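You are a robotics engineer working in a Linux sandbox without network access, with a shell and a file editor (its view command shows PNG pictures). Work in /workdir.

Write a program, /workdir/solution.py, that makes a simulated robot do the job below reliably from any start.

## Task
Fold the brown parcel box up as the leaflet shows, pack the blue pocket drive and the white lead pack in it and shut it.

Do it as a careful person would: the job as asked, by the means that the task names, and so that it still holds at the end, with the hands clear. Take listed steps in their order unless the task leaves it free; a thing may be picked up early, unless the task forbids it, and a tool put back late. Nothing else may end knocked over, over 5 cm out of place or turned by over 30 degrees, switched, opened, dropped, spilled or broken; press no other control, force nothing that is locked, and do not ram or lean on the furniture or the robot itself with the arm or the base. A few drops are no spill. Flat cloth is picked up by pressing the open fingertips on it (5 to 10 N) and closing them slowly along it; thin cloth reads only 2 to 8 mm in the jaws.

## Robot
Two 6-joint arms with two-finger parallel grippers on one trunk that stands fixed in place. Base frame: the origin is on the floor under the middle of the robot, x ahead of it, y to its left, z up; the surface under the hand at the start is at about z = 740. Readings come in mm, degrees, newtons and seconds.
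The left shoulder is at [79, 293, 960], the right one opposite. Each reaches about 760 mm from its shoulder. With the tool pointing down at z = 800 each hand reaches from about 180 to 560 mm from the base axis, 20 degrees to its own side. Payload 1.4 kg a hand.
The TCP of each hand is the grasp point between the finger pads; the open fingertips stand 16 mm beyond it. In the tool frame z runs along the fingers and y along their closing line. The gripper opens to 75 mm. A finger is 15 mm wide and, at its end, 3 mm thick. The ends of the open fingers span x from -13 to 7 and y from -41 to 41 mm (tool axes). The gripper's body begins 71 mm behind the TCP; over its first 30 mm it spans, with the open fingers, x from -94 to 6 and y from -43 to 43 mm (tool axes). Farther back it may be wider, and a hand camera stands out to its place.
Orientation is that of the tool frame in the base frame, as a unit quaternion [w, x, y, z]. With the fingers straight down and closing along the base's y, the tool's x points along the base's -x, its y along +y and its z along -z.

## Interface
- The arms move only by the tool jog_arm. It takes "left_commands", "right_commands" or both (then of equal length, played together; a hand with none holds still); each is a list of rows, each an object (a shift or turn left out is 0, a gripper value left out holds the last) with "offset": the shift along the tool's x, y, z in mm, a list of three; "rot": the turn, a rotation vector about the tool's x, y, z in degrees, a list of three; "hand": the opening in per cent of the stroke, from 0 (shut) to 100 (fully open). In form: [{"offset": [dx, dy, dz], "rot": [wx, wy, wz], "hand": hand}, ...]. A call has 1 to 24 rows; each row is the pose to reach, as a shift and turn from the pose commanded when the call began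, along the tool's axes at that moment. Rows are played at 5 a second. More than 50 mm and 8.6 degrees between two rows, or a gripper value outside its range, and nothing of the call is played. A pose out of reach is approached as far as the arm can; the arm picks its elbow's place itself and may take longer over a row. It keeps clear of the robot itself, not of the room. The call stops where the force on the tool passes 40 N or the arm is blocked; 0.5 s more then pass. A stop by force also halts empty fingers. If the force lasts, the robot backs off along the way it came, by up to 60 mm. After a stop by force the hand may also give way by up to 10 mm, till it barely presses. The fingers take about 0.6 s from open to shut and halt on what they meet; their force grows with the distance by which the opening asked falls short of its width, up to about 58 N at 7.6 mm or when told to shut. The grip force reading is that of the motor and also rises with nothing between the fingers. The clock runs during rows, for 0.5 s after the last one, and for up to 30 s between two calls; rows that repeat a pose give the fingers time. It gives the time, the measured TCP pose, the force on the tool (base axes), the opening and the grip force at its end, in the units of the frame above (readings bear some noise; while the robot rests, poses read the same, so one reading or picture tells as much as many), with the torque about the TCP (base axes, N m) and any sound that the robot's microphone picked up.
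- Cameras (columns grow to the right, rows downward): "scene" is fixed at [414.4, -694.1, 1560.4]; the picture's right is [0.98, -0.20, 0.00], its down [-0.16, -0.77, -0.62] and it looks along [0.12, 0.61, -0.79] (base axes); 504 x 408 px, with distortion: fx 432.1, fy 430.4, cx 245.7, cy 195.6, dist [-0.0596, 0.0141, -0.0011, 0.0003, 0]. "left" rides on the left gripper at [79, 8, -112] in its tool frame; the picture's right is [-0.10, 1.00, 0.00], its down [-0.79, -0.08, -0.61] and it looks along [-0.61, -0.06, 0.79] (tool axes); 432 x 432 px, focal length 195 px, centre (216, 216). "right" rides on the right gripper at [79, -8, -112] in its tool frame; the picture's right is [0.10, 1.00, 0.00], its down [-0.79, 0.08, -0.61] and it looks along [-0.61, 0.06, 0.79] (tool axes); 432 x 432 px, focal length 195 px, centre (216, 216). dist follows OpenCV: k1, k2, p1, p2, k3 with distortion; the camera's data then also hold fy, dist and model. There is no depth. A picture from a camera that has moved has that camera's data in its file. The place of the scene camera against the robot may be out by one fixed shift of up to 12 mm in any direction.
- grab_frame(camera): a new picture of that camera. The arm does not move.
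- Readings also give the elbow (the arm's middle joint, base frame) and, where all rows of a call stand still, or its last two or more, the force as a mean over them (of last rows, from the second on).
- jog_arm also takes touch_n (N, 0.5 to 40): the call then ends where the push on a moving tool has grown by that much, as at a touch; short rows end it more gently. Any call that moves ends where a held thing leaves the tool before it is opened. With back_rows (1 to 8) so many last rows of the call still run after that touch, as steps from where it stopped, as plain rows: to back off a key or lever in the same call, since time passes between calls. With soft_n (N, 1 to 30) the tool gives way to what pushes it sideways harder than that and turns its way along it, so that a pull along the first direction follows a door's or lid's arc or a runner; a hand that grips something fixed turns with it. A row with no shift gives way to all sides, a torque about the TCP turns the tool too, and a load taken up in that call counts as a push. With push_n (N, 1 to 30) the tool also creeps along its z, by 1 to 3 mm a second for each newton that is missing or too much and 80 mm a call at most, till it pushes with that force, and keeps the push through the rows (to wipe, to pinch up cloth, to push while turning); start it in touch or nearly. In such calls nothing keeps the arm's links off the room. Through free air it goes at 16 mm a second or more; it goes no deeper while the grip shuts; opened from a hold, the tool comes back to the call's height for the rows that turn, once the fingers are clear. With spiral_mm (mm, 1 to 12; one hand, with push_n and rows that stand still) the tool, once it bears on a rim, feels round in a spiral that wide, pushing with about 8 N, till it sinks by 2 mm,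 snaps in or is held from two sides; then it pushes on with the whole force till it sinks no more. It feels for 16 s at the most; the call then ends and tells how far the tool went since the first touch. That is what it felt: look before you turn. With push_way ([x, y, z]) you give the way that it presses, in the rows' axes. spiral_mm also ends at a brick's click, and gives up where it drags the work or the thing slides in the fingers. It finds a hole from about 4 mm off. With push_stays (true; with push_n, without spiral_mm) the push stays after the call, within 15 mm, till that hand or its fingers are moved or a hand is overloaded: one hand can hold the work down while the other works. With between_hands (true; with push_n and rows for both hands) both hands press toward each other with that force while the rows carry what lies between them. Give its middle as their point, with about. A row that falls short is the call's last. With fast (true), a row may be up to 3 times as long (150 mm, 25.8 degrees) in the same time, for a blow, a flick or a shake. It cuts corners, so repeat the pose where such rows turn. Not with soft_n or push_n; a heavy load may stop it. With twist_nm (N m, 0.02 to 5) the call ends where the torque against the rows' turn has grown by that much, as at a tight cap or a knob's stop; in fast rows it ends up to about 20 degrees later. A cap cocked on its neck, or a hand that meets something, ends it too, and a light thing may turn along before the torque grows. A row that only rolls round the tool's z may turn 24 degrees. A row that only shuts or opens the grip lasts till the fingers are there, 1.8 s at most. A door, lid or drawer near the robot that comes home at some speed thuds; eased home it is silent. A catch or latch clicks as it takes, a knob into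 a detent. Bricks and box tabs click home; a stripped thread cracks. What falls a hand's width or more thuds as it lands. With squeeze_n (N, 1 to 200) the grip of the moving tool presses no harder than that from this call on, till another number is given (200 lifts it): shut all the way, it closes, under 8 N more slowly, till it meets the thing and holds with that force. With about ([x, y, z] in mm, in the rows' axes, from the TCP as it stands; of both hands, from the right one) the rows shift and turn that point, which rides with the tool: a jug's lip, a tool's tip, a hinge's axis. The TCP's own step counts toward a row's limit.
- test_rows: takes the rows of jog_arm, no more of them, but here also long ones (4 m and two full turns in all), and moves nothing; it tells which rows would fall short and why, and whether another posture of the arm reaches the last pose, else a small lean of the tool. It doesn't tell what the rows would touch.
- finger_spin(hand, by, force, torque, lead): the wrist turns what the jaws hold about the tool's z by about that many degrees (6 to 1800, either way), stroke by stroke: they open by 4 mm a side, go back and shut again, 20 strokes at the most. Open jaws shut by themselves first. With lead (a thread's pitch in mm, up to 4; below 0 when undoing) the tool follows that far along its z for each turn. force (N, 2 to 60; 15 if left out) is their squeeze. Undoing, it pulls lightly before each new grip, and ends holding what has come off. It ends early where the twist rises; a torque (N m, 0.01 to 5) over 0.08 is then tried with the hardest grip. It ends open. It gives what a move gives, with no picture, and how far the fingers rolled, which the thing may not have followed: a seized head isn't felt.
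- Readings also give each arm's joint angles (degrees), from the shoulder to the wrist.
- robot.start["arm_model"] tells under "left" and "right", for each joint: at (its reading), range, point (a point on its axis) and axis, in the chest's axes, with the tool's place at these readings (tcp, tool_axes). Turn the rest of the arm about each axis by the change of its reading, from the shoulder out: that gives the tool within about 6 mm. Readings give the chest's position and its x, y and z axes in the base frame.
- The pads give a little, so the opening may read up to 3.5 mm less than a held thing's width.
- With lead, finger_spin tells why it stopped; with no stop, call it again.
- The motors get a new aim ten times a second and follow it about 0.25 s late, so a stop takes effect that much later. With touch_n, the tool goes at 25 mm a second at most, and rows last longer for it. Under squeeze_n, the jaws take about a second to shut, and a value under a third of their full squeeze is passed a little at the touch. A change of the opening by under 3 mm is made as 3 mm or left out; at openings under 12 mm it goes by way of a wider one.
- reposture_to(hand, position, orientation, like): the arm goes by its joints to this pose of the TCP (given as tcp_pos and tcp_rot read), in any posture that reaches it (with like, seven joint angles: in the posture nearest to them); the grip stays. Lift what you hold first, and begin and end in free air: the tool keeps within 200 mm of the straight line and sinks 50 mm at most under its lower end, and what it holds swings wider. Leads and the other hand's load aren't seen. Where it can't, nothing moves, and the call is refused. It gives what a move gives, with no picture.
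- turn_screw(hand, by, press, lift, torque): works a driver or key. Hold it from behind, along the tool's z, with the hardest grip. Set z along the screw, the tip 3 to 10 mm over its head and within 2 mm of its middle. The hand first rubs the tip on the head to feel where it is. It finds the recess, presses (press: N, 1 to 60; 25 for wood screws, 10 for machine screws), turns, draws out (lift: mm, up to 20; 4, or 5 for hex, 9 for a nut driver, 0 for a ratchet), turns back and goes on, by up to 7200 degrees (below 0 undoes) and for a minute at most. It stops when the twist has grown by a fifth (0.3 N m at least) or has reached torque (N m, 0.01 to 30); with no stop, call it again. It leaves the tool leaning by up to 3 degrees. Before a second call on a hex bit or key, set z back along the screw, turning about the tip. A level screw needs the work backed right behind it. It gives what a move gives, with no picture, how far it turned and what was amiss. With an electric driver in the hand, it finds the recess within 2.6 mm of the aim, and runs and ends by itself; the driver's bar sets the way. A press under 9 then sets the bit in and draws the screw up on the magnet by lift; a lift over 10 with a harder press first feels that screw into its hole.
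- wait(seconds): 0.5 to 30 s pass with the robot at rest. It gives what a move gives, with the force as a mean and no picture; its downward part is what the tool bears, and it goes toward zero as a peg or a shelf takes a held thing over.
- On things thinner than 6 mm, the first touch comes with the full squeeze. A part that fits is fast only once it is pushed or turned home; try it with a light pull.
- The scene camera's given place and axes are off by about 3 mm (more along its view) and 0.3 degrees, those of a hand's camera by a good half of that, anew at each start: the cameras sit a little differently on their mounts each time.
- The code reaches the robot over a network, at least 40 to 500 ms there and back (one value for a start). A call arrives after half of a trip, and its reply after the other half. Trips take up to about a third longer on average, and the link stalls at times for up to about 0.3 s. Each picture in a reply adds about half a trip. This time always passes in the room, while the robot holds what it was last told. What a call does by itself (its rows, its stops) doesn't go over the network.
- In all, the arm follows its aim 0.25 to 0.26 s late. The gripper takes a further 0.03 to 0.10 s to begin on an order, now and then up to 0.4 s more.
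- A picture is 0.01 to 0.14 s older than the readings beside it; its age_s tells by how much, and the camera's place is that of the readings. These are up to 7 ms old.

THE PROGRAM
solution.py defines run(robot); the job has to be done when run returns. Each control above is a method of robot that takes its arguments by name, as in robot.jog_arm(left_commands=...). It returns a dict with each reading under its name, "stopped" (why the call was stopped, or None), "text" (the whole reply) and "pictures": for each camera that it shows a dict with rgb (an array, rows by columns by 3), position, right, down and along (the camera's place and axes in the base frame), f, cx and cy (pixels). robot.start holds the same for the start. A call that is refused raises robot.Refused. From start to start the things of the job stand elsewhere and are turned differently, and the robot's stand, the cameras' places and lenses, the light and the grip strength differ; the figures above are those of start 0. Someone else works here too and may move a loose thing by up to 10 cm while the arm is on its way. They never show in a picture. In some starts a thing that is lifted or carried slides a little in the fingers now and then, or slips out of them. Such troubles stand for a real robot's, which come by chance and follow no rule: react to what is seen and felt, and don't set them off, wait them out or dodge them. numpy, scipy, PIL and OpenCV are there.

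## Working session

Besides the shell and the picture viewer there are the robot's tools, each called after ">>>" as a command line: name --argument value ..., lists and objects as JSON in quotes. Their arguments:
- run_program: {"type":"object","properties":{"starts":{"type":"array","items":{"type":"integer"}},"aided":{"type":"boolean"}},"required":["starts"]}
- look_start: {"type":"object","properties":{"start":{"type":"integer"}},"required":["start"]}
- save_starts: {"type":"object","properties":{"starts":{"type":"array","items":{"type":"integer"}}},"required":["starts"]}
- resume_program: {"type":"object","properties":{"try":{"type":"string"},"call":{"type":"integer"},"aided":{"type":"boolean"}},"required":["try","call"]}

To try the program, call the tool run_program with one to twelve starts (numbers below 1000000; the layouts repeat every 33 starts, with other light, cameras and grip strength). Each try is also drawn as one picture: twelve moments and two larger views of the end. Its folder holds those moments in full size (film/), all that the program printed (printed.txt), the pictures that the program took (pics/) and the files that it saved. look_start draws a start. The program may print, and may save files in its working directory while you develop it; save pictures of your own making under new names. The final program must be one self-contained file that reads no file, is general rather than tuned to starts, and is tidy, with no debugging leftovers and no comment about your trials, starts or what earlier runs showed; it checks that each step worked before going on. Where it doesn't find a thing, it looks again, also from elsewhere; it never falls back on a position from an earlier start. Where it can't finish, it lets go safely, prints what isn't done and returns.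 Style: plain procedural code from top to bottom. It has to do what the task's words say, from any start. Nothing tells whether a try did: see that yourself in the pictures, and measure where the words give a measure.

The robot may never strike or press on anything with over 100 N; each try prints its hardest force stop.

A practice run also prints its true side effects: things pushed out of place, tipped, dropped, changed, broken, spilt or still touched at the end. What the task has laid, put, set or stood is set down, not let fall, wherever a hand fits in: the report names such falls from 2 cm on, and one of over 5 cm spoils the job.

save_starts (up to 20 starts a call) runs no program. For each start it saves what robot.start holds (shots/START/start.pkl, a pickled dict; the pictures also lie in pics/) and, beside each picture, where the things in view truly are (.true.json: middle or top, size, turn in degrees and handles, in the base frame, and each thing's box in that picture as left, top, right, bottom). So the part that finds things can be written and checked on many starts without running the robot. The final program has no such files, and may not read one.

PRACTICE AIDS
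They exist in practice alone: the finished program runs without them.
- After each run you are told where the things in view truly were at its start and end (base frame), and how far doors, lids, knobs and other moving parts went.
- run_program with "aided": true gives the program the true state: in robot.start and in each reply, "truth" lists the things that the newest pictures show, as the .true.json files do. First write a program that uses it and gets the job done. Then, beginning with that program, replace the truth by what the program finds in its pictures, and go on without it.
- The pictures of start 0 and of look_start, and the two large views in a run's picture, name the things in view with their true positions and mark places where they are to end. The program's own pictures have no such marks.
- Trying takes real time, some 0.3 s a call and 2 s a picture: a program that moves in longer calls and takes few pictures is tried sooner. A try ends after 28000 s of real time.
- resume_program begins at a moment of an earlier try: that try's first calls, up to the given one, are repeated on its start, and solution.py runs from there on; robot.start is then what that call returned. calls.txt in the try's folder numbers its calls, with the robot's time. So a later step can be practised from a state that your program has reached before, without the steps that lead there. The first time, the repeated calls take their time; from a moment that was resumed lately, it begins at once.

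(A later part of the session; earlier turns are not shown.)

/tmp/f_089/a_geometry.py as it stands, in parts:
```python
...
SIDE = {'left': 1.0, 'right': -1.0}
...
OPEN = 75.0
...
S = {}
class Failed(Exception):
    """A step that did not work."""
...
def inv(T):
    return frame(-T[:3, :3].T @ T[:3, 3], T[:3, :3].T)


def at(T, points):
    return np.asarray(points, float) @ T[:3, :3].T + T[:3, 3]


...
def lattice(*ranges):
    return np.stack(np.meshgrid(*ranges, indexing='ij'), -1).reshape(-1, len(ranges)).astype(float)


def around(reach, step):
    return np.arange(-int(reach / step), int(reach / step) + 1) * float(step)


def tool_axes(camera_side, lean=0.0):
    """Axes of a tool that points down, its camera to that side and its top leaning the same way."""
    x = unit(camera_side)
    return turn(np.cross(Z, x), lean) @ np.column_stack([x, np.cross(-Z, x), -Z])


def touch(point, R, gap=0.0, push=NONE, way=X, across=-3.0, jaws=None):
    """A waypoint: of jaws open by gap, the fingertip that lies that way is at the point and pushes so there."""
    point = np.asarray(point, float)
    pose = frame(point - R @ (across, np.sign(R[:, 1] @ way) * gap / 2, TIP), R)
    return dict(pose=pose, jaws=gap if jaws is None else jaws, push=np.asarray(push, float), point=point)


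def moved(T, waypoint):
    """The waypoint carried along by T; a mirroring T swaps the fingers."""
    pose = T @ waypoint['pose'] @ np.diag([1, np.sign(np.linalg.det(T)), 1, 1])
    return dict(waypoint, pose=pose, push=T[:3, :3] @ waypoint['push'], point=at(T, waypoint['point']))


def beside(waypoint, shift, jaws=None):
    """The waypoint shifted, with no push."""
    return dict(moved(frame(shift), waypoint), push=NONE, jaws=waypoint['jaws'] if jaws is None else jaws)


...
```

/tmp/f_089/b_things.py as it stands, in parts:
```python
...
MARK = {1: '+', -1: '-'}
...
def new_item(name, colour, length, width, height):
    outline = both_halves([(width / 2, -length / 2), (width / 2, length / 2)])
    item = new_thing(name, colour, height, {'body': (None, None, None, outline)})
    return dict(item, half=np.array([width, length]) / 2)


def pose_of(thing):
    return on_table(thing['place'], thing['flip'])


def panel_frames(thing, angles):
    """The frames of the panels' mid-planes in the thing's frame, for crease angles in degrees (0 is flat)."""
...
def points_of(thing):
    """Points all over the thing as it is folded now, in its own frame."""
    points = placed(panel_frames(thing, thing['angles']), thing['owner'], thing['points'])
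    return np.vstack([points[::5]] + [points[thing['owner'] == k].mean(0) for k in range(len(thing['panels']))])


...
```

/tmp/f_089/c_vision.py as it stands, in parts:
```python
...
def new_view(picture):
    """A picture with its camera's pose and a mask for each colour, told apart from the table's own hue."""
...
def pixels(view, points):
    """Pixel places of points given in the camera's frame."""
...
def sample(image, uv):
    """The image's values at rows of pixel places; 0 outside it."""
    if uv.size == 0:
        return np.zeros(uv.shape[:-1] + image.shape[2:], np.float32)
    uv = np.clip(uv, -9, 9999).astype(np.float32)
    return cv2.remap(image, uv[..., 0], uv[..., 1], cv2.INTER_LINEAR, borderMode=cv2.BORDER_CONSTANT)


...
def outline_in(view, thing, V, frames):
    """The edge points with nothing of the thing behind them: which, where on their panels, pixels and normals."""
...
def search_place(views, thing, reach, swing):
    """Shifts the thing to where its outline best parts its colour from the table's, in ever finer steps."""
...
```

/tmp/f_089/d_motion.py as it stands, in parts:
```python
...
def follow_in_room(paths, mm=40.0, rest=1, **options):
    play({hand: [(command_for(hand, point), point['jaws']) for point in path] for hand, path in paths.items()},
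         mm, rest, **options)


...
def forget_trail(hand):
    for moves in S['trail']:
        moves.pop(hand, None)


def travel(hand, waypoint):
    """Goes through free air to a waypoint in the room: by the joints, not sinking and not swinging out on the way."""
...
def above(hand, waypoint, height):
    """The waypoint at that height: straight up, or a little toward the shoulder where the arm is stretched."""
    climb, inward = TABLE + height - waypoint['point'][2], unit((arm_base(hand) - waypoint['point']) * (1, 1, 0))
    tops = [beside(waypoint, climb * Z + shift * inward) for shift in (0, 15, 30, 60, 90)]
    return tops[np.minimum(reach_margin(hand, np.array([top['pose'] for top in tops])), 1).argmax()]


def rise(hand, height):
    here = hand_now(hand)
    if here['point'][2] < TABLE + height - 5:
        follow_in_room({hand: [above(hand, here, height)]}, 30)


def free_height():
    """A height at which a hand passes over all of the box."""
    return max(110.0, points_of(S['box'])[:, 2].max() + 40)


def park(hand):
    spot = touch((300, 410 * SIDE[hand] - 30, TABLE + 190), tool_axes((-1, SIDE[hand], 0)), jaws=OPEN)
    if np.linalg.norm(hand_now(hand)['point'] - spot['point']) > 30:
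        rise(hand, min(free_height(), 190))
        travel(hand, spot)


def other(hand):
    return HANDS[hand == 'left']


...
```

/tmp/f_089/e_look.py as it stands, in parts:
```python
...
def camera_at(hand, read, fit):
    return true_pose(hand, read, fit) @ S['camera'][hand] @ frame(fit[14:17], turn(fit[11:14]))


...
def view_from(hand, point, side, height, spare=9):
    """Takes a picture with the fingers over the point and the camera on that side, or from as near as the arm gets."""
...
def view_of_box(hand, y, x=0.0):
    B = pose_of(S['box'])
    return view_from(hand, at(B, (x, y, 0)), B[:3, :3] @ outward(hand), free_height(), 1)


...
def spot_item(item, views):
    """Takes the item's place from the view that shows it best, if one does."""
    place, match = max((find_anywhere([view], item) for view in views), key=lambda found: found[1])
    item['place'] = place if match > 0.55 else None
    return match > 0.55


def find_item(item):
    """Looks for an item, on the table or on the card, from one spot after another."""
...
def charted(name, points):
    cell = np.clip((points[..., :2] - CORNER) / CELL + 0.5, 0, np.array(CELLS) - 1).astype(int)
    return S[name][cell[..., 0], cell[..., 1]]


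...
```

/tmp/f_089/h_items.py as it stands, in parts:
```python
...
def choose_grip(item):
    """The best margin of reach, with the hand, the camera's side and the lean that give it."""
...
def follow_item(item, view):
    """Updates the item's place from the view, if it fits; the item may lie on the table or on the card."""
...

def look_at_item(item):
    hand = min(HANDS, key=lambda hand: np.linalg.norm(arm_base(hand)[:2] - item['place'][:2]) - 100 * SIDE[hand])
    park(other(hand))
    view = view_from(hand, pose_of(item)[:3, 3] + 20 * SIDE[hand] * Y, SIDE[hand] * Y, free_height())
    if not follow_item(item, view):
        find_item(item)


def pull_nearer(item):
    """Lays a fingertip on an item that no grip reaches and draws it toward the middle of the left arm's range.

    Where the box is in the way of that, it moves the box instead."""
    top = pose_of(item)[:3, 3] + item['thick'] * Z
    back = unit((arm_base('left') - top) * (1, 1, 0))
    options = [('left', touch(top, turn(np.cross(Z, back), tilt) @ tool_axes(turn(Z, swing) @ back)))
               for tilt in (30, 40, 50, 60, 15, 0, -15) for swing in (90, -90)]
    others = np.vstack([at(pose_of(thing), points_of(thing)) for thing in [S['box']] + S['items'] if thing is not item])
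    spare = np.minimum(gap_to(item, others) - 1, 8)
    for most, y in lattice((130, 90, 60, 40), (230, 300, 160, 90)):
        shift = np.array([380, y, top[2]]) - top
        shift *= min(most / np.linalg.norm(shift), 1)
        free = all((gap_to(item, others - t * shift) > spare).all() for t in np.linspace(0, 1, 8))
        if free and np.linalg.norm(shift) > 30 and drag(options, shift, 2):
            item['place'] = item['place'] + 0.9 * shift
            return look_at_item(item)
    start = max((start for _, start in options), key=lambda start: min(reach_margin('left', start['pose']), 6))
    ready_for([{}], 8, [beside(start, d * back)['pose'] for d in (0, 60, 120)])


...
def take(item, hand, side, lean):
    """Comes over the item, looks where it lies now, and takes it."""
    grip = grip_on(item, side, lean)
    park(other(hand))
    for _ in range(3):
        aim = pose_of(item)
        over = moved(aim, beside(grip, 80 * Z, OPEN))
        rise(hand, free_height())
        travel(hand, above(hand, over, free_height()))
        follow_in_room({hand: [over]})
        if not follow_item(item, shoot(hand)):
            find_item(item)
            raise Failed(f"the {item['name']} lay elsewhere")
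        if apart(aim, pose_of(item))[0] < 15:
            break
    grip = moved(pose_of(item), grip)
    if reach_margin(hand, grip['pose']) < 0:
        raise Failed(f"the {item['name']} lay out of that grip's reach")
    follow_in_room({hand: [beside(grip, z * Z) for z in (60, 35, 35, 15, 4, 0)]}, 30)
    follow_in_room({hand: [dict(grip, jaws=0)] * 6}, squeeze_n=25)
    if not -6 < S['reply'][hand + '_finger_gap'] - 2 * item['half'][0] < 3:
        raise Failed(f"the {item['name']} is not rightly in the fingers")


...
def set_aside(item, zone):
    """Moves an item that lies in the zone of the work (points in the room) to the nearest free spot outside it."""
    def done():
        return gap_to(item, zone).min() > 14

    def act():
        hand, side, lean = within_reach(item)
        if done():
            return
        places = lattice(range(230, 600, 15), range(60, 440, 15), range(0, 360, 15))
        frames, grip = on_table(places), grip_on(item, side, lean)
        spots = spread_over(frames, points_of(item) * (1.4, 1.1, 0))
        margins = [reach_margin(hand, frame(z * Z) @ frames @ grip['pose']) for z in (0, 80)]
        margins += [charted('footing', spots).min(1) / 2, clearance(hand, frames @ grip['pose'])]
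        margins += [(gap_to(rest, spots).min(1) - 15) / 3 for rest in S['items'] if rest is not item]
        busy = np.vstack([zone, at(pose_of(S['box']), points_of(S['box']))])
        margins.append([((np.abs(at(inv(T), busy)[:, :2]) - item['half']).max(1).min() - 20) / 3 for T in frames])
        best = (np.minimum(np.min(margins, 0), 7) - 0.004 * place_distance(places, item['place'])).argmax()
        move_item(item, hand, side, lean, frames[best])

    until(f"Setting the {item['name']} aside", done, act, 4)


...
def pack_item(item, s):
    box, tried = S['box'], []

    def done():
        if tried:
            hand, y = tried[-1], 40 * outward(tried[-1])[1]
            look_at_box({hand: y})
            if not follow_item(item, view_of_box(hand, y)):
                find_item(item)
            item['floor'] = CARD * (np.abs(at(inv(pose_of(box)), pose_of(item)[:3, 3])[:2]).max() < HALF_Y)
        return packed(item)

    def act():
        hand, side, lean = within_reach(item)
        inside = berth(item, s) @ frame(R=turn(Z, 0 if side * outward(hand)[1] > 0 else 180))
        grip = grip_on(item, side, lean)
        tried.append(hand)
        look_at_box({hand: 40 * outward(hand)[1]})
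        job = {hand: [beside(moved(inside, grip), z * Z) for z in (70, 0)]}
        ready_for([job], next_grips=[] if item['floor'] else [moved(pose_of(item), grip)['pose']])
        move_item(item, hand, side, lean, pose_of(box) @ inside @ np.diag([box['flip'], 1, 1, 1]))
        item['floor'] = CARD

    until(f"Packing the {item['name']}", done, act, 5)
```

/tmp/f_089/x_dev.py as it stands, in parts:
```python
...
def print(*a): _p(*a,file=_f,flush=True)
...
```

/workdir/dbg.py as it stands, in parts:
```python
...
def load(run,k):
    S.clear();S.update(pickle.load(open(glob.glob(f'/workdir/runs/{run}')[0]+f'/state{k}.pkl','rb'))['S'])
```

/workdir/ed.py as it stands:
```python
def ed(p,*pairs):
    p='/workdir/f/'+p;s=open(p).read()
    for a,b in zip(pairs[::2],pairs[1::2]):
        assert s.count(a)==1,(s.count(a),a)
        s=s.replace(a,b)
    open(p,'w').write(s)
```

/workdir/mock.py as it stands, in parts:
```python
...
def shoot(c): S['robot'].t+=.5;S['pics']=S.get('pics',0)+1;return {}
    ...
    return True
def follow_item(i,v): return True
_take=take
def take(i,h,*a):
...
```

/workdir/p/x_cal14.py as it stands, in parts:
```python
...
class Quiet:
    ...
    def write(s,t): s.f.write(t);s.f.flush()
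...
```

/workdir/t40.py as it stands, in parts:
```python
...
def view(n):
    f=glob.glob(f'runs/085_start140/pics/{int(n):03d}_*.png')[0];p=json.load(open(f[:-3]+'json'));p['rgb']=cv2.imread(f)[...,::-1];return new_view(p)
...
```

```bash
cd /workdir; cat f/x_dev.py; cat mk.py; python3 - <<'E'
import pickle,glob
c=pickle.load(open('runs/079_start54/calls.pkl','rb'));print(c[100])
E
grep -l "not rightly\|lay elsewhere" runs/*/printed.txt runs/*/out.txt 2>/dev/null
```

```text
# ---- dev hooks (not part of the final program)
import sys,pickle,time,zlib,base64,traceback,os
np.set_printoptions(suppress=True,linewidth=220,precision=1)
_f=open('out.txt','w');_p=print
def print(*a): _p(*a,file=_f,flush=True)
SHORT={'right side':'side+','left side':'side-','right front ear':'front ear+','left front ear':'front ear-','right back ear':'back ear+','left back ear':'back ear-','front wall':'front','wall top':'top','inner wall':'inner','back wall':'back','lid':'lid','lid flap':'flap','right lid wing':'wing+','left lid wing':'wing-'}
D=dict(looks=[],n=0,calls=[],shots=[],A={},P={},off=np.zeros(3))
def _truth(r):
    for t in r.get('truth') or []:
        if 'now' in t:
            n=SHORT.get(t['name'][17:],t['name'])
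            D['A'][n]=t['now']
        elif 'centre' in t: D['P'][t['name']]=np.array([*t['centre'][:2],t['yaw'],t['centre'][2]-740,t.get('tilt',0)])
def TA():
    sw=str.maketrans('+-','-+') if S['box']['flip']<0 else {}
    return {k.translate(sw):v for k,v in D['A'].items()}
def ab(n): return n.replace('front ear','fe').replace('back ear','be').replace('side','s').replace('wing','w').replace('front','F').replace('inner','I').replace('top','T').replace('back','B').replace('lid','L').replace('flap','fl')
def state_line(only=None): return ' '.join(f'{ab(k)}{v:.0f}' if k[-1] not in '+-' else f'{ab(k)}:{v:.0f}' for k,v in sorted(TA().items()) if abs(v)>1.5 and (only is None or only(k)))
_call=call
def call(name,**a):
    r=_call(name,**a);D['n']+=1;_truth(r)
    if name=='grab_frame':
        D['shots'].append(dict(n=D['n'],cam=a['camera'],pic=r['pictures'][a['camera']],A=TA(),P=dict(D['P']),fit=dict(S['fit']),camera=dict(S['camera']),place=S['box']['place'],angles=dict(S['box']['angles']),flip=S['box']['flip']))
    else:
        fr=sys._getframe(1);who=[]
        while fr:
            if fr.f_code.co_name not in('play','follow','follow_in_room','until','<lambda>','run','<listcomp>','<dictcomp>','_run','w'): who.append(fr.f_code.co_name+':'+str(fr.f_lineno))
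            if fr.f_code.co_name=='run': break
            fr=fr.f_back
        B=pose_of(S['box']) if S['box']['place'] is not None else np.eye(4);tips={}
        for h in HANDS:
            if h+'_commands' in a: tips[h]=(at(inv(B),hand_now(h)['point']),B[:3,:3].T@r[h+'_contact_force'],r[h+'_finger_gap'],r[h+'_grasp_force'])
        odd=[l[:200] for l in r['text'].split('\n') if 'reach' in l or 'stopped' in l or 'heard' in l]
        D['calls'].append(dict(n=D['n'],t=r['time_s'],who=who[:3],tips=tips,A=TA(),P=dict(D['P']),odd=odd,place=S['box']['place']))
        if odd: print('  !!',D['n'],who[:2],odd)
    return r
def perr(thing,name,half=False):
    if name not in D['P']: return ''
    e=thing['place']-D['P'][name][:3]
    e[2]=wrapped(2*(e[2]-90))/2 if half else wrapped(e[2])
    return e
_shoot=shoot
def shoot(c):
    v=_shoot(c);v['n']=D['n'];return v
_follow_box=follow_box
def follow_box(views,creases,reach):
    b=S['box'];D['looks'].append(dict(n=[v['n'] for v in views],creases=dict(creases),reach=reach,place=b['place'],angles=dict(b['angles']),flip=b['flip'],off=D['off'],A=TA(),P=dict(D['P'])))
    ok=_follow_box(views,creases,reach);A=TA()
    print(D['n'],'t%.0f'%S['reply']['time_s'],'look' if ok else 'LOOK FAILED',b['place'].round().astype(int),'err',perr(b,'brown parcel box')-D['off'] if A else '',' '.join(f"{ab(k)}={b['angles'][k]:.0f}({A.get(k,0):.0f})" for k in creases))
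    return ok
_fit_arms=fit_arms
def fit_arms(s,r):
    D['mis']=_fit_arms(s,r);D['sight']=s;return D['mis']
_calibrate=calibrate
def calibrate():
    try: _calibrate()
    finally:
        if D['P']: D['off']=perr(S['box'],'brown parcel box')
        print('calibrated t',S['reply']['time_s'],'off',D['off'],'n',''.join(o['hand'][0] for o in D.get('sight',[])),'mis',D.get('mis',np.zeros(1)).round())
def save_state(k):
    st={key:v for key,v in S.items() if key not in('robot','reply','views','trail')}
    pickle.dump(dict(S=st,k=k,n=D['n'],off=D['off'],t=S['reply']['time_s']),open(f'state{k}.pkl','wb'))
def run(robot):
    RESUME,AT=min(RESUMES,key=lambda r:abs(r[0]-robot.start['time_s']))[1:] if RESUMES else (None,None)
    if RESUME: robot.start=robot.wait(seconds=.5);S.update(robot=robot,reply=robot.start,views=[])
    else: begin(robot)
    _truth(robot.start);k0=0;t0=time.time()
    try:
        if RESUME:
            R=pickle.loads(zlib.decompress(base64.b64decode(RESUME)));S.update(R['S']);S.setdefault('adrift',set());S.setdefault('stops',0);S.setdefault('wary',0);S['trail']=[];k0=R['k'];D['n']=R['n']+1;D['off']=R['off']
            if AT:
                D['n']=AT[0]+1;S['box']['place']=np.array(AT[1][:3])+D['off'];S['box']['angles'].update({k:v for k,v in AT[2].items() if k in S['box']['angles']});S['box']['place'][2]=S['box']['place'][2]%360 if S['box']['flip']>0 else S['box']['place'][2]
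                S['command']={h:read_pose(robot.start,h) for h in HANDS};S['jaws']={h:min(robot.start[h+'_finger_gap'],75) for h in HANDS}
                if AT[3] is not None: k0=AT[3]
        for k,step in enumerate(STEPS):
            if k<k0: continue
            if k>=STOP: break
            save_state(k);print('==',k,step.__name__,'call',D['n'],'t',S['reply']['time_s'],state_line());step()
        else: k+=1;[park(h) for h in HANDS]
        save_state(k);print('END t',S['reply']['time_s'],state_line(),{n[:5]:p for n,p in D['P'].items()})
    except Exception:
        e=sys.exc_info()[1];print('FAILED',e if isinstance(e,Failed) else traceback.format_exc()[-900:],state_line())
    print('real',round(time.time()-t0))
    pickle.dump(D['shots'],open('shots.pkl','wb'));pickle.dump(D['calls'],open('calls.pkl','wb'));pickle.dump(D['looks'],open('looks.pkl','wb'))
# mk.py [final] [stop=K] [res=RUNDIR:K[:CALL[:STEP]],...] [extra=NAME]: build solution.py from f/
import sys,glob,pickle,zlib,base64,py_compile,re
a=dict(x.split('=') if '=' in x else (x,1) for x in sys.argv[1:])
parts=[p for p in sorted(glob.glob('/workdir/f/*.py')) if '/x_' not in p]
s='\n\n\n'.join(open(p).read().rstrip() for p in parts)+'\n'
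if 'final' not in a:
    RS=[]
    for spec in a['res'].split(',') if 'res' in a else []:
        d,k,*more=spec.split(':');d=(glob.glob(f'/workdir/runs/{d}') or glob.glob(f'/workdir/runs/{d}*'))[0]
        raw=open(f'{d}/state{k}.pkl','rb').read();st=pickle.loads(raw);AT=None;t=st['t'];n=st['n']
        if more:
            n=int(more[0]);c=[c for c in pickle.load(open(d+'/calls.pkl','rb')) if c['n']<=n][-1];t=c['t']
            AT=(n,c['P']['brown parcel box'].tolist(),{k:float(v) for k,v in c['A'].items()},int(more[1]) if more[1:] else None)
        print('resume',d.split('/')[-1],'call',n,'t',t,[l for l in open(d+'/calls.txt') if l.startswith(f"{n} ")])
        RS.append((t,base64.b64encode(zlib.compress(raw)).decode(),AT))
    s+='\n\n'+open('/workdir/f/x_dev.py').read()+f"\nSTOP={a.get('stop',99)}\nRESUMES={RS!r}\n"
    if 'extra' in a: s+=open(f"/workdir/f/x_{a['extra']}.py").read()
open('/workdir/solution.py','w').write(s);py_compile.compile('/workdir/solution.py',doraise=True)
{'n': 135, 't': 324.7, 'who': ['carry_box:1116', 'ready_for:1135', 'act:1237'], 'tips': {'right': (array([-86.74849726,   0.30558599,  85.08384208]), array([-2.0000000e-01, -2.4492936e-17, -1.7000000e+00]), 38.1, 0.0)}, 'A': {'back': -0.2, 'back ear+': 0.3, 'side+': 0.7, 'lid': 0.1, 'wing+': 0.0, 'back ear-': -1.5, 'side-': 81.6, 'front': 0.1, 'front ear+': 0.3, 'wing-': 0.2, 'top': -0.0, 'front ear-': -1.7, 'flap': 0.0, 'inner': -0.0}, 'P': {'brown parcel box': array([ 387.,  -85., -180.,    2.,    0.]), 'blue pocket drive': array([272., 183., -60.,   8.,   0.]), 'white lead pack': array([410., 208., 135.,  10.,   0.]), 'leaflet': array([ 672., -264.,  -96.,  133.,    0.]), 'ring binder': array([731., 175., -90., 159.,   0.])}, 'odd': [], 'place': array([388., -84., 180.])}
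runs/078_start100/printed.txt
runs/078_start102/printed.txt
runs/078_start104/printed.txt
runs/078_start107/printed.txt
runs/078_start111/printed.txt
runs/078_start115/printed.txt
runs/078_start119/printed.txt
runs/078_start121/printed.txt
runs/078_start124/printed.txt
runs/078_start129/printed.txt
runs/078_start131/printed.txt
runs/085_start134/printed.txt
runs/085_start142/printed.txt
runs/091_start161/printed.txt
runs/091_start165/printed.txt
runs/074_start43/out.txt
runs/075_start51/out.txt
runs/076_start54/out.txt
runs/077_start34/out.txt
runs/077_start36/out.txt
runs/080_start64/out.txt
```

```bash
cd /workdir; (python3 replay.py 091_start165 | tail -1 | cut -c1-100) & grep -H "not rightly\|lay elsewhere\|slipped\|left the tool" runs/085*/printed.txt runs/07[4-9]*/out.txt runs/08*/out.txt | grep -v "!!" | cut -c1-150; python3 - <<'E'
import pickle,glob,numpy as np
np.set_printoptions(suppress=True,linewidth=200,precision=0)
for f in sorted(glob.glob('runs/07[3-9]*/calls.pkl')+glob.glob('runs/08*/calls.pkl')):
    c=pickle.load(open(f,'rb'))
    for nm in ('blue pocket drive','white lead pack'):
        last=None
        for k,x in enumerate(c):
            p=x['P'].get(nm)
            if p is None: continue
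            if last is not None and np.linalg.norm(p[:2]-last[:2])>12:
                recent=[w['who'][0].split(':')[0] for w in c[max(k-7,0):k+1]]
                allw=' '.join(' '.join(w['who']) for w in c[max(k-4,0):k+1])
                if 'drag' not in allw and not any(w['who'][0].startswith('move_item') for w in c[max(k-4,0):k+1]):
                    print(f[5:16],nm[:5],x['n'],last,p,recent)
            last=p
E
wait
```

```text
runs/085_start134/printed.txt:Packing the lead pack: the lead pack lay elsewhere.
runs/085_start134/printed.txt:Packing the lead pack: the lead pack lay elsewhere.
runs/085_start134/printed.txt:Packing the lead pack: the lead pack lay elsewhere.
runs/085_start134/printed.txt:Packing the lead pack: the lead pack lay elsewhere.
runs/085_start134/printed.txt:Packing the lead pack: the lead pack lay elsewhere.
runs/085_start142/printed.txt:Packing the lead pack: the lead pack is not rightly in the fingers.
runs/074_start39/out.txt:Packing the pocket drive: stopped in row 14 (left hand): the held thing left the tool; the commanded pose is now the measured
runs/074_start43/out.txt:Packing the lead pack: the lead pack is not rightly in the fingers.
runs/075_start51/out.txt:Packing the lead pack: the lead pack is not rightly in the fingers.
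runs/076_start54/out.txt:Setting the lead pack aside: the lead pack is not rightly in the fingers.
runs/077_start34/out.txt:Packing the pocket drive: the pocket drive lay elsewhere.
runs/077_start34/out.txt:Packing the pocket drive: the pocket drive lay elsewhere.
runs/077_start34/out.txt:Packing the pocket drive: the pocket drive lay elsewhere.
runs/077_start34/out.txt:Packing the pocket drive: the pocket drive lay elsewhere.
runs/077_start36/out.txt:Packing the pocket drive: the pocket drive lay elsewhere.
runs/077_start36/out.txt:Packing the pocket drive: the pocket drive lay elsewhere.
runs/077_start36/out.txt:Packing the pocket drive: the pocket drive lay elsewhere.
runs/077_start36/out.txt:Packing the pocket drive: the pocket drive lay elsewhere.
runs/077_start53/out.txt:Packing the pocket drive: stopped in row 6 (left hand): the held thing left the tool; the commanded pose is now the measured 
runs/080_start61/out.txt:Packing the pocket drive: stopped in row 5 (left hand): the held thing left the tool; the commanded pose is now the measured 
runs/080_start64/out.txt:Packing the pocket drive: the pocket drive is not rightly in the fingers.
073_start33 blue  586 [363. -77.  86.  11.   0.] [364. -62.  85.  11.   0.] ['rise', 'travel', 'travel', 'travel', 'act', 'travel', 'act', 'act']
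073_start33 blue  588 [364. -56.  85.  11.   0.] [364. -35.  86.  11.   0.] ['travel', 'travel', 'act', 'travel', 'act', 'act', 'act', 'act']
073_start33 blue  590 [364. -35.  86.  11.   0.] [364. -18.  86.  11.   0.] ['act', 'travel', 'act', 'act', 'act', 'act', 'act', 'act']
073_start33 blue  617 [364. -18.  86.  11.   0.] [364.  -3.  85.  11.   0.] ['travel', 'rise', 'travel', 'act', 'rise', 'travel', 'act', 'act']
073_start33 blue  619 [364.   1.  86.  11.   0.] [364.  23.  86.  11.   0.] ['travel', 'act', 'rise', 'travel', 'act', 'act', 'act', 'act']
073_start33 blue  621 [364.  23.  86.  11.   0.] [364.  36.  86.  11.   0.] ['rise', 'travel', 'act', 'act', 'act', 'act', 'act', 'act']
073_start33 white 586 [432. -84.  85.  13.   0.] [433. -70.  85.  13.   0.] ['rise', 'travel', 'travel', 'travel', 'act', 'travel', 'act', 'act']
073_start33 white 588 [432. -64.  85.  13.   0.] [433. -41.  85.  13.   0.] ['travel', 'travel', 'act', 'travel', 'act', 'act', 'act', 'act']
073_start33 white 590 [433. -41.  85.  13.   0.] [433. -22.  85.  13.   0.] ['act', 'travel', 'act', 'act', 'act', 'act', 'act', 'act']
073_start33 white 617 [433. -22.  85.  13.   0.] [434.  -8.  85.  13.   0.] ['travel', 'rise', 'travel', 'act', 'rise', 'travel', 'act', 'act']
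073_start33 white 619 [433.  -4.  85.  13.   0.] [435.  20.  86.  13.   0.] ['travel', 'act', 'rise', 'travel', 'act', 'act', 'act', 'act']
073_start33 white 621 [435.  20.  86.  13.   0.] [434.  34.  86.  13.   0.] ['rise', 'travel', 'act', 'act', 'act', 'act', 'act', 'act']
073_start34 blue  578 [386. -19. -83.  12.   0.] [403. -12. -89.  12.   0.] ['travel', 'travel', 'travel', 'travel', 'travel', 'carry_box', 'carry_box', 'carry_box']
073_start34 blue  590 [402.   7. -89.  11.   0.] [400.  25. -88.  11.   0.] ['travel', 'travel', 'act', 'travel', 'act', 'act', 'act', 'act']
073_start34 blue  619 [401.  33. -87.  11.   0.] [400.  46. -88.  11.   0.] ['travel', 'rise', 'travel', 'act', 'rise', 'travel', 'act', 'act']
073_start34 blue  621 [399.  52. -87.  11.   0.] [398.  70. -87.  11.   0.] ['travel', 'act', 'rise', 'travel', 'act', 'act', 'act', 'act']
073_start34 white 578 [453. -15. -84.  13.   0.] [470. -15. -90.  13.   0.] ['travel', 'travel', 'travel', 'travel', 'travel', 'carry_box', 'carry_box', 'carry_box']
073_start34 white 590 [469.   3. -90.  13.   0.] [467.  22. -89.  13.   0.] ['travel', 'travel', 'act', 'travel', 'act', 'act', 'act', 'act']
073_start34 white 619 [469.  33. -87.  13.   0.] [468.  45. -88.  13.   0.] ['travel', 'rise', 'travel', 'act', 'rise', 'travel', 'act', 'act']
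073_start34 white 621 [467.  52. -88.  13.   0.] [466.  71. -87.  13.   0.] ['travel', 'act', 'rise', 'travel', 'act', 'act', 'act', 'act']
073_start41 white 564 [ 388.  -57. -102.   13.    0.] [ 382.  -68. -102.   13.    0.] ['move_item', 'move_item', 'move_item', 'rise', 'travel', 'travel', 'take', 'take']
073_start49 blue  657 [432. -26. -84.  12.   0.] [435.  -3. -90.  12.   0.] ['travel', 'travel', 'travel', 'travel', 'travel', 'carry_box', 'carry_box', 'carry_box']
073_start49 white 657 [500. -25. -85.  13.   0.] [504.  -9. -91.  13.   0.] ['travel', 'travel', 'travel', 'travel', 'travel', 'carry_box', 'carry_box', 'carry_box']
074_start43 blue  522 [ 339. -103.  -91.   11.    0.] [350. -94. -97.  12.   0.] ['travel', 'travel', 'travel', 'travel', 'travel', 'carry_box', 'carry_box', 'carry_box']
074_start43 white 480 [427. 190. -90.  10.   0.] [409. 247. -90.  10.   0.] ['let_go', 'rise', 'travel', 'travel', 'travel', 'travel', 'take', 'take']
075_start51 white 471 [317. 214. -30.  10.   0.] [300. 149. -32.  10.   0.] ['let_go', 'rise', 'travel', 'travel', 'travel', 'travel', 'take', 'take']
075_start54 blue  66 [573.  36. -12.   8.   0.] [518.  32. -10.   8.   0.] ['move_item', 'move_item', 'rise', 'travel', 'anchor', 'travel', 'take', 'take']
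075_start54 blue  67 [518.  32. -10.   8.   0.] [482.  29.  -9.   8.   0.] ['move_item', 'rise', 'travel', 'anchor', 'travel', 'take', 'take', 'back_off']
075_start54 blue  518 [ 350. -106.  -96.   18.    5.] [350. -93. -95.  11.   0.] ['travel', 'travel', 'travel', 'act', 'travel', 'act', 'act', 'act']
075_start54 blue  542 [351. -84. -96.  21.   7.] [352. -72. -95.  11.   0.] ['rise', 'travel', 'travel', 'act', 'travel', 'act', 'act', 'act']
075_start54 blue  562 [351. -78. -95.  11.   0.] [354. -42. -96.  39.  30.] ['rise', 'travel', 'rise', 'travel', 'travel', 'act', 'travel', 'act']
075_start54 blue  564 [354. -34. -96.  39.  30.] [349. -80. -98. 132.  52.] ['rise', 'travel', 'travel', 'act', 'travel', 'act', 'act', 'act']
075_start54 blue  566 [349. -73. -99.  99.  58.] [361.  21. -96. 120.  50.] ['travel', 'act', 'travel', 'act', 'act', 'act', 'act', 'act']
075_start54 white 518 [ 418. -121.   83.   20.    5.] [ 419. -109.   84.   13.    0.] ['travel', 'travel', 'travel', 'act', 'travel', 'act', 'act', 'act']
075_start54 white 562 [420. -94.  84.  13.   0.] [425. -49.  84.  41.  30.] ['rise', 'travel', 'rise', 'travel', 'travel', 'act', 'travel', 'act']
075_start54 white 564 [425. -42.  83.  40.  30.] [420. -87.  82. 135.  52.] ['rise', 'travel', 'travel', 'act', 'travel', 'act', 'act', 'act']
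075_start54 white 566 [420. -81.  81. 102.  58.] [432.  16.  84. 123.  50.] ['travel', 'act', 'travel', 'act', 'act', 'act', 'act', 'act']
075_start54 white 570 [433.  20.  84. 128.  47.] [432.   5.  81.  13.   0.] ['act', 'act', 'act', 'act', 'act', 'rise', 'anchor', 'travel']
076_start34 blue  606 [414. -34. -85.  11.   0.] [404. -13. -90.  12.   0.] ['travel', 'travel', 'travel', 'travel', 'travel', 'carry_box', 'carry_box', 'carry_box']
076_start34 white 606 [484. -29. -85.  13.   0.] [475. -15. -91.  13.   0.] ['travel', 'travel', 'travel', 'travel', 'travel', 'carry_box', 'carry_box', 'carry_box']
076_start54 white 55 [435. 114. 129.  10.   0.] [485. 126. 128.  10.   0.] ['travel', 'travel', 'travel', 'travel', 'travel', 'travel', 'take', 'take']
076_start60 blue  534 [ 341. -105.  -91.   12.    0.] [348. -95. -96.  12.   0.] ['travel', 'travel', 'travel', 'travel', 'travel', 'carry_box', 'carry_box', 'carry_box']
076_start62 blue  508 [ 350. -130.  -89.   11.    0.] [ 357. -104.  -96.   12.    0.] ['travel', 'travel', 'travel', 'travel', 'travel', 'carry_box', 'carry_box', 'carry_box']
076_start62 white 508 [ 419. -133.  -90.   13.    0.] [ 426. -116.  -97.   13.    0.] ['travel', 'travel', 'travel', 'travel', 'travel', 'carry_box', 'carry_box', 'carry_box']
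077_start36 blue  486 [510. 257. -13.   8.   0.] [542. 328. -12.   8.   0.] ['travel', 'travel', 'travel', 'travel', 'travel', 'carry_box', 'carry_box', 'carry_box']
077_start36 white 486 [362. 261. 112.  10.   0.] [390. 347. 174.  10.   0.] ['travel', 'travel', 'travel', 'travel', 'travel', 'carry_box', 'carry_box', 'carry_box']
077_start36 white 527 [490.  17.  78.  13.   0.] [487.  -9.  78.  13.   0.] ['rise', 'travel', 'travel', 'take', 'rise', 'travel', 'take', 'take']
077_start41 white 509 [364. 299. -27.  10.   0.] [336. 377. -36.  10.   0.] ['carry_box', 'carry_box', 'rise', 'travel', 'travel', 'hold', 'travel', 'act']
077_start41 white 538 [ 394.  -54. -102.   13.    0.] [ 388.  -65. -103.   13.    0.] ['move_item', 'move_item', 'move_item', 'rise', 'travel', 'travel', 'take', 'take']
077_start62 blue  473 [ 340. -115.  -81.   11.    0.] [350. -99. -95.  12.   0.] ['travel', 'travel', 'travel', 'travel', 'travel', 'carry_box', 'carry_box', 'carry_box']
077_start64 blue  483 [ 356. -124.   90.   12.    0.] [ 365. -107.   83.   12.    0.] ['travel', 'travel', 'travel', 'travel', 'travel', 'carry_box', 'carry_box', 'carry_box']
077_start64 white 483 [ 425. -128.  -89.   13.    0.] [ 433. -119.  -96.   13.    0.] ['travel', 'travel', 'travel', 'travel', 'travel', 'carry_box', 'carry_box', 'carry_box']
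079_start10 blue  532 [510. 257. -13.   8.   0.] [540. 328. -12.   8.   0.] ['act', 'act', 'act', 'let_go', 'rise', 'travel', 'travel', 'travel']
079_start10 white 515 [362. 261. 112.  10.   0.] [386. 342. 164.  10.   0.] ['travel', 'travel', 'travel', 'anchor', 'travel', 'carry_box', 'carry_box', 'carry_box']
079_start11 blue  681 [425. -21.  95.  12.   0.] [436.  19.  89.  11.   0.] ['travel', 'travel', 'travel', 'travel', 'travel', 'carry_box', 'carry_box', 'carry_box']
079_start11 white 681 [496. -17. -85.  13.   0.] [506.  16. -91.  13.   0.] ['travel', 'travel', 'travel', 'travel', 'travel', 'carry_box', 'carry_box', 'carry_box']
079_start34 blue  577 [402. -29. -82.  11.   0.] [404. -14. -90.  12.   0.] ['travel', 'travel', 'travel', 'travel', 'travel', 'carry_box', 'carry_box', 'carry_box']
079_start36 blue  458 [510. 257. -13.   8.   0.] [539. 327. -12.   8.   0.] ['travel', 'travel', 'travel', 'travel', 'travel', 'carry_box', 'carry_box', 'carry_box']
079_start36 white 458 [362. 261. 112.  10.   0.] [389. 347. 172.  10.   0.] ['travel', 'travel', 'travel', 'travel', 'travel', 'carry_box', 'carry_box', 'carry_box']
079_start64 blue  511 [ 348. -113.   89.   12.    0.] [ 357. -104.   84.   12.    0.] ['travel', 'travel', 'travel', 'travel', 'travel', 'carry_box', 'carry_box', 'carry_box']
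080_start10 blue  528 [510. 257. -13.   8.   0.] [540. 327. -12.   8.   0.] ['travel', 'travel', 'travel', 'travel', 'travel', 'carry_box', 'carry_box', 'carry_box']
080_start10 white 528 [362. 261. 112.  10.   0.] [389. 346. 173.  10.   0.] ['travel', 'travel', 'travel', 'travel', 'travel', 'carry_box', 'carry_box', 'carry_box']
080_start10 blue  627 [303. -82. 102.  11.   0.] [340. -87.  90.  12.   0.] ['travel', 'travel', 'travel', 'travel', 'travel', 'carry_box', 'carry_box', 'carry_box']
080_start10 white 566 [364. 299. -27.  10.   0.] [430. 305. -21.  10.   0.] ['carry_box', 'carry_box', 'rise', 'travel', 'travel', 'hold', 'travel', 'act']
080_start10 white 627 [373. -73. -77.  13.   0.] [411. -92. -89.  13.   0.] ['travel', 'travel', 'travel', 'travel', 'travel', 'carry_box', 'carry_box', 'carry_box']
080_start12 blue  574 [424. -27.  95.  12.   0.] [417. -11.  90.  12.   0.] ['travel', 'travel', 'travel', 'travel', 'travel', 'carry_box', 'carry_box', 'carry_box']
080_start12 white 574 [492. -26.  95.  13.   0.] [485. -16.  90.  13.   0.] ['travel', 'travel', 'travel', 'travel', 'travel', 'carry_box', 'carry_box', 'carry_box']
080_start36 blue  516 [510. 257. -13.   8.   0.] [541. 329. -12.   8.   0.] ['travel', 'travel', 'travel', 'travel', 'travel', 'carry_box', 'carry_box', 'carry_box']
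080_start36 white 516 [362. 261. 112.  10.   0.] [391. 347. 175.  10.   0.] ['travel', 'travel', 'travel', 'travel', 'travel', 'carry_box', 'carry_box', 'carry_box']
080_start62 blue  563 [ 360. -133.  -88.   12.    0.] [ 356. -107.  -96.   12.    0.] ['travel', 'travel', 'travel', 'travel', 'travel', 'carry_box', 'carry_box', 'carry_box']
080_start62 white 563 [ 430. -134.  -88.   13.    0.] [ 426. -118.  -97.   13.    0.] ['travel', 'travel', 'travel', 'travel', 'travel', 'carry_box', 'carry_box', 'carry_box']
080_start64 blue  496 [456. 182. 124.   8.   0.] [407. 135. 122.   8.   0.] ['move_item', 'move_item', 'rise', 'travel', 'travel', 'travel', 'take', 'take']
080_start64 blue  530 [ 338. -125.   89.   11.    0.] [ 356. -107.   83.   12.    0.] ['travel', 'travel', 'travel', 'travel', 'travel', 'carry_box', 'carry_box', 'carry_box']
080_start64 white 530 [ 408. -129.  -91.   13.    0.] [ 426. -118.  -97.   13.    0.] ['travel', 'travel', 'travel', 'travel', 'travel', 'carry_box', 'carry_box', 'carry_box']
[ 527.2 -114.   167.5] [array([488., 200., 140.]), array([676.,  96., 120.])] {'left': array([ 0.1, 
```

```bash
cd /workdir; export OMP_NUM_THREADS=1 OPENBLAS_NUM_THREADS=1; PYTHONPATH=. python3 - <<'E'
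from ed import ed
ed('h_items.py',
'''def look_at_item(item):
''','''def still_there(item, view):
    """Whether next to no table or card shows where the item's top should be."""
    top = lattice(*(around(0.8 * half, 4) for half in item['half']), [item['floor'] + item['thick']])
    uv = pixels(view, at(inv(view['pose']) @ pose_of(item), top))
    return sample((view['table'] + view['card']) * (1 - view[item['colour']]), uv[None]).mean() < 0.12


def points_but(item):
    """Points of the box and of the other item, in the room."""
    return np.vstack([at(pose_of(thing), points_of(thing)) for thing in [S['box']] + S['items'] if thing is not item])


def lay_flat(item, view):
    """If the view shows the item standing on its edge, a finger tips it over toward where there is more room."""
    def room(s):
        spot = at(T, (60 * s, 0, 0))
        return min(np.linalg.norm(points_but(item) - spot, axis=1).min(), charted('footing', spot))

    width, length = 2 * item['half']
    upright = dict(new_item(item['name'], item['colour'], length, item['thick'], width), place=item['place'])
    if not follow_item(upright, view):
        return
    T = pose_of(upright)
    s = max(MARK, key=room)
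    _, hand, side, lean = choose_grip(upright)
    path = [moved(T, touch((x * s, 0, z), tool_axes(side * Y, lean), OPEN, way=-s * X))
            for x, z in ((-23, 90), (-23, 36), (15, 36), (15, 90))]
    park(other(hand))
    rise(hand, free_height())
    travel(hand, above(hand, path[0], free_height()))
    follow_in_room({hand: path}, 12)
    forget_trail(hand)


def check_item(item, view):
    """Whether the view shows the item lying flat; if not, it is laid flat where need be, and searched for."""
    if follow_item(item, view):
        return True
    lay_flat(item, view)
    find_item(item)
    return False


def look_at_item(item):
''',
'''    view = view_from(hand, pose_of(item)[:3, 3] + 20 * SIDE[hand] * Y, SIDE[hand] * Y, free_height())
    if not follow_item(item, view):
        find_item(item)
''','''    check_item(item, view_from(hand, pose_of(item)[:3, 3] + 20 * SIDE[hand] * Y, SIDE[hand] * Y, free_height()))
''',
'''    others = np.vstack([at(pose_of(thing), points_of(thing)) for thing in [S['box']] + S['items'] if thing is not item])
    spare''','''    others = points_but(item)
    spare''',
'''    """Comes over the item, looks where it lies now, and takes it."""''','''    """Comes over the item, looks where it lies now, and takes it if it is still there as the fingers come down."""''',
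'''        if not follow_item(item, shoot(hand)):
            find_item(item)
            raise''','''        if not check_item(item, shoot(hand)):
            raise''',
'''    follow_in_room({hand: [beside(grip, z * Z) for z in (60, 35, 35, 15, 4, 0)]}, 30)
''','''    for heights in ((60, 35, 25), (15, 4, 0)):
        follow_in_room({hand: [beside(grip, z * Z) for z in heights]}, 30)
        if not still_there(item, shoot(hand)):
            raise Failed(f"the {item['name']} was no longer under the fingers")
''',
'''aside", done, act, 4)''','''aside", done, act, 6)''',
'''            if not follow_item(item, view_of_box(hand, y)):
                find_item(item)
''','''            check_item(item, view_of_box(hand, y))
''',
'''", done, act, 5)''','''", done, act, 7)''')
s=open('mock.py').read()
s=s.replace("def follow_item(i,v): return True","def follow_item(i,v): return True\ndef still_there(i,v): return True")
open('mock.py','w').write(s)
E
cat > rp5.py <<'E'
import sys,glob,pickle,os,json
for f in sorted(glob.glob('/workdir/f/*.py')):
    if '/x_' not in f: exec(compile(open(f).read(),f,'exec'))
np.set_printoptions(suppress=True,linewidth=200,precision=0)
S.update(pickle.load(open(f'/tmp/rp_165.pkl','rb'))['S'])
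def V(n):
    f=glob.glob(f'runs/091_start165/pics/{n:03d}_left.png')[0];d=json.load(open(f[:-3]+'json'));d['rgb']=cv2.imread(f)[...,::-1].copy()
    v=new_view(d);read=v['pose']@inv(S['camera']['left']);return dict(v,hand='left',read=read,pose=camera_at('left',read,S['fit']['left']))
_fo=fit_outline
def fit_outline(*a):
    r=_fo(*a);M.append(round(r[0],2));return r
item=S['items'][0]
for n in (56,58,521,532,538,542,549,555,573,589,599):
    v=V(n);it=dict(item);ok=spot_item(it,[v]);pl=it['place'] if ok else item['place'];out=[n,pl]
    M=[];it=dict(item,place=pl);out+=['flat',follow_item(it,v),M,it['place'],still_there(it,v)]
    M=[];up=dict(new_item('lead pack','white',100,20,50),place=pl);out+=['upright',follow_item(up,v),M,up['place']]
    print(*out)
E
python3 rp5.py
```

```text
56 [488. 200. 140.] flat True [np.float64(0.9)] [487. 199. 140.] True upright False [np.float64(0.64), np.float64(0.65)] [488. 200. 140.]
58 [488. 200. 140.] flat True [np.float64(0.84)] [489. 202. 140.] True upright False [np.float64(0.64), np.float64(0.15)] [488. 200. 140.]
521 [488. 200. 140.] flat True [np.float64(0.93)] [488. 200. 141.] True upright False [np.float64(0.28), np.float64(0.28)] [488. 200. 140.]
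532 [484. 236. 125.] flat False [np.float64(0.73), np.float64(0.73)] [484. 236. 125.] True upright True [np.float64(0.86)] [482. 249. 124.]
538 [488. 200. 140.] flat False [np.float64(0.2), np.float64(0.4)] [488. 200. 140.] False upright False [np.float64(0.0), np.float64(0.65)] [488. 200. 140.]
542 [488. 240. 125.] flat False [np.float64(0.73), np.float64(0.73)] [488. 240. 125.] True upright True [np.float64(0.86)] [482. 250. 125.]
549 [484. 236. 125.] flat False [np.float64(0.73), np.float64(0.74)] [484. 236. 125.] True upright True [np.float64(0.86)] [482. 248. 124.]
555 [488. 200. 140.] flat False [np.float64(0.17), np.float64(0.39)] [488. 200. 140.] False upright False [np.float64(0.0), np.float64(0.63)] [488. 200. 140.]
573 [488. 200. 140.] flat False [np.float64(0.16), np.float64(0.4)] [488. 200. 140.] False upright False [np.float64(0.0), np.float64(0.67)] [488. 200. 140.]
589 [488. 200. 140.] flat False [np.float64(0.17), np.float64(0.4)] [488. 200. 140.] False upright False [np.float64(0.0), np.float64(0.6)] [488. 200. 140.]
599 [488. 236. 125.] flat False [np.float64(0.73), np.float64(0.74)] [488. 236. 125.] True upright True [np.float64(0.86)] [482. 249. 124.]
```

```bash
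cd /workdir; export OMP_NUM_THREADS=1 OPENBLAS_NUM_THREADS=1; sed -i '/^for n in (56/,$d' rp5.py; cat > rp6.py <<'E'
exec(open('rp5.py').read())
ims=[]
for n,pl in ((538,(484,236,125.)),(538,(488,200,140.)),(521,(488,200,140.)),(532,(484,236,125.))):
    v=V(n);v2=dict(v,table=v['table']+v['card']);M=[]
    up=dict(new_item('lead pack','white',100,20,50) if n!=521 else item,place=np.array(pl));print(follow_item(up,v),M,up['place'])
    search_place([v2],up,120,60);print(up['place']);fit_outline([v2],up,(8,4,3));print(up['place'],M)
    which,pts,uv,ac=outline_in(v2,up,inv(v['pose'])@pose_of(up),panel_frames(up,{}))
    im=v['rgb'][...,::-1].astype(np.uint8).copy();m=np.dstack([v['white'],v['table'],v['card']])*255
    c=uv.mean(0).astype(int);out=[]
    for a in (im,m.astype(np.uint8)):
        a=cv2.resize(a,None,fx=3,fy=3,interpolation=0)
        for p in uv: cv2.circle(a,tuple((p*3+1).astype(int)),1,(0,0,255),-1)
        out.append(a[max(c[1]-70,0)*3:max(c[1]-70,0)*3+420,(c[0]-60)*3:(c[0]+60)*3])
    ims.append(np.vstack(out))
cv2.imwrite('v/a.png',np.hstack(ims))
E
python3 rp6.py
```

```text
True [np.float64(0.92)] [481. 247. 124.]
[509. 268. 124.]
[500. 260. 124.] [np.float64(0.92), np.float64(0.63)]
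False [np.float64(0.0), np.float64(0.65)] [488. 200. 140.]
[508. 267. 124.]
[498. 259. 124.] [np.float64(0.0), np.float64(0.65), np.float64(0.65)]
True [np.float64(0.93)] [488. 200. 141.]
[496. 208. 141.]
[488. 200. 141.] [np.float64(0.93), np.float64(0.93)]
True [np.float64(0.86)] [482. 249. 124.]
[482. 222. 122.]
[482. 248. 124.] [np.float64(0.86), np.float64(0.86)]
```

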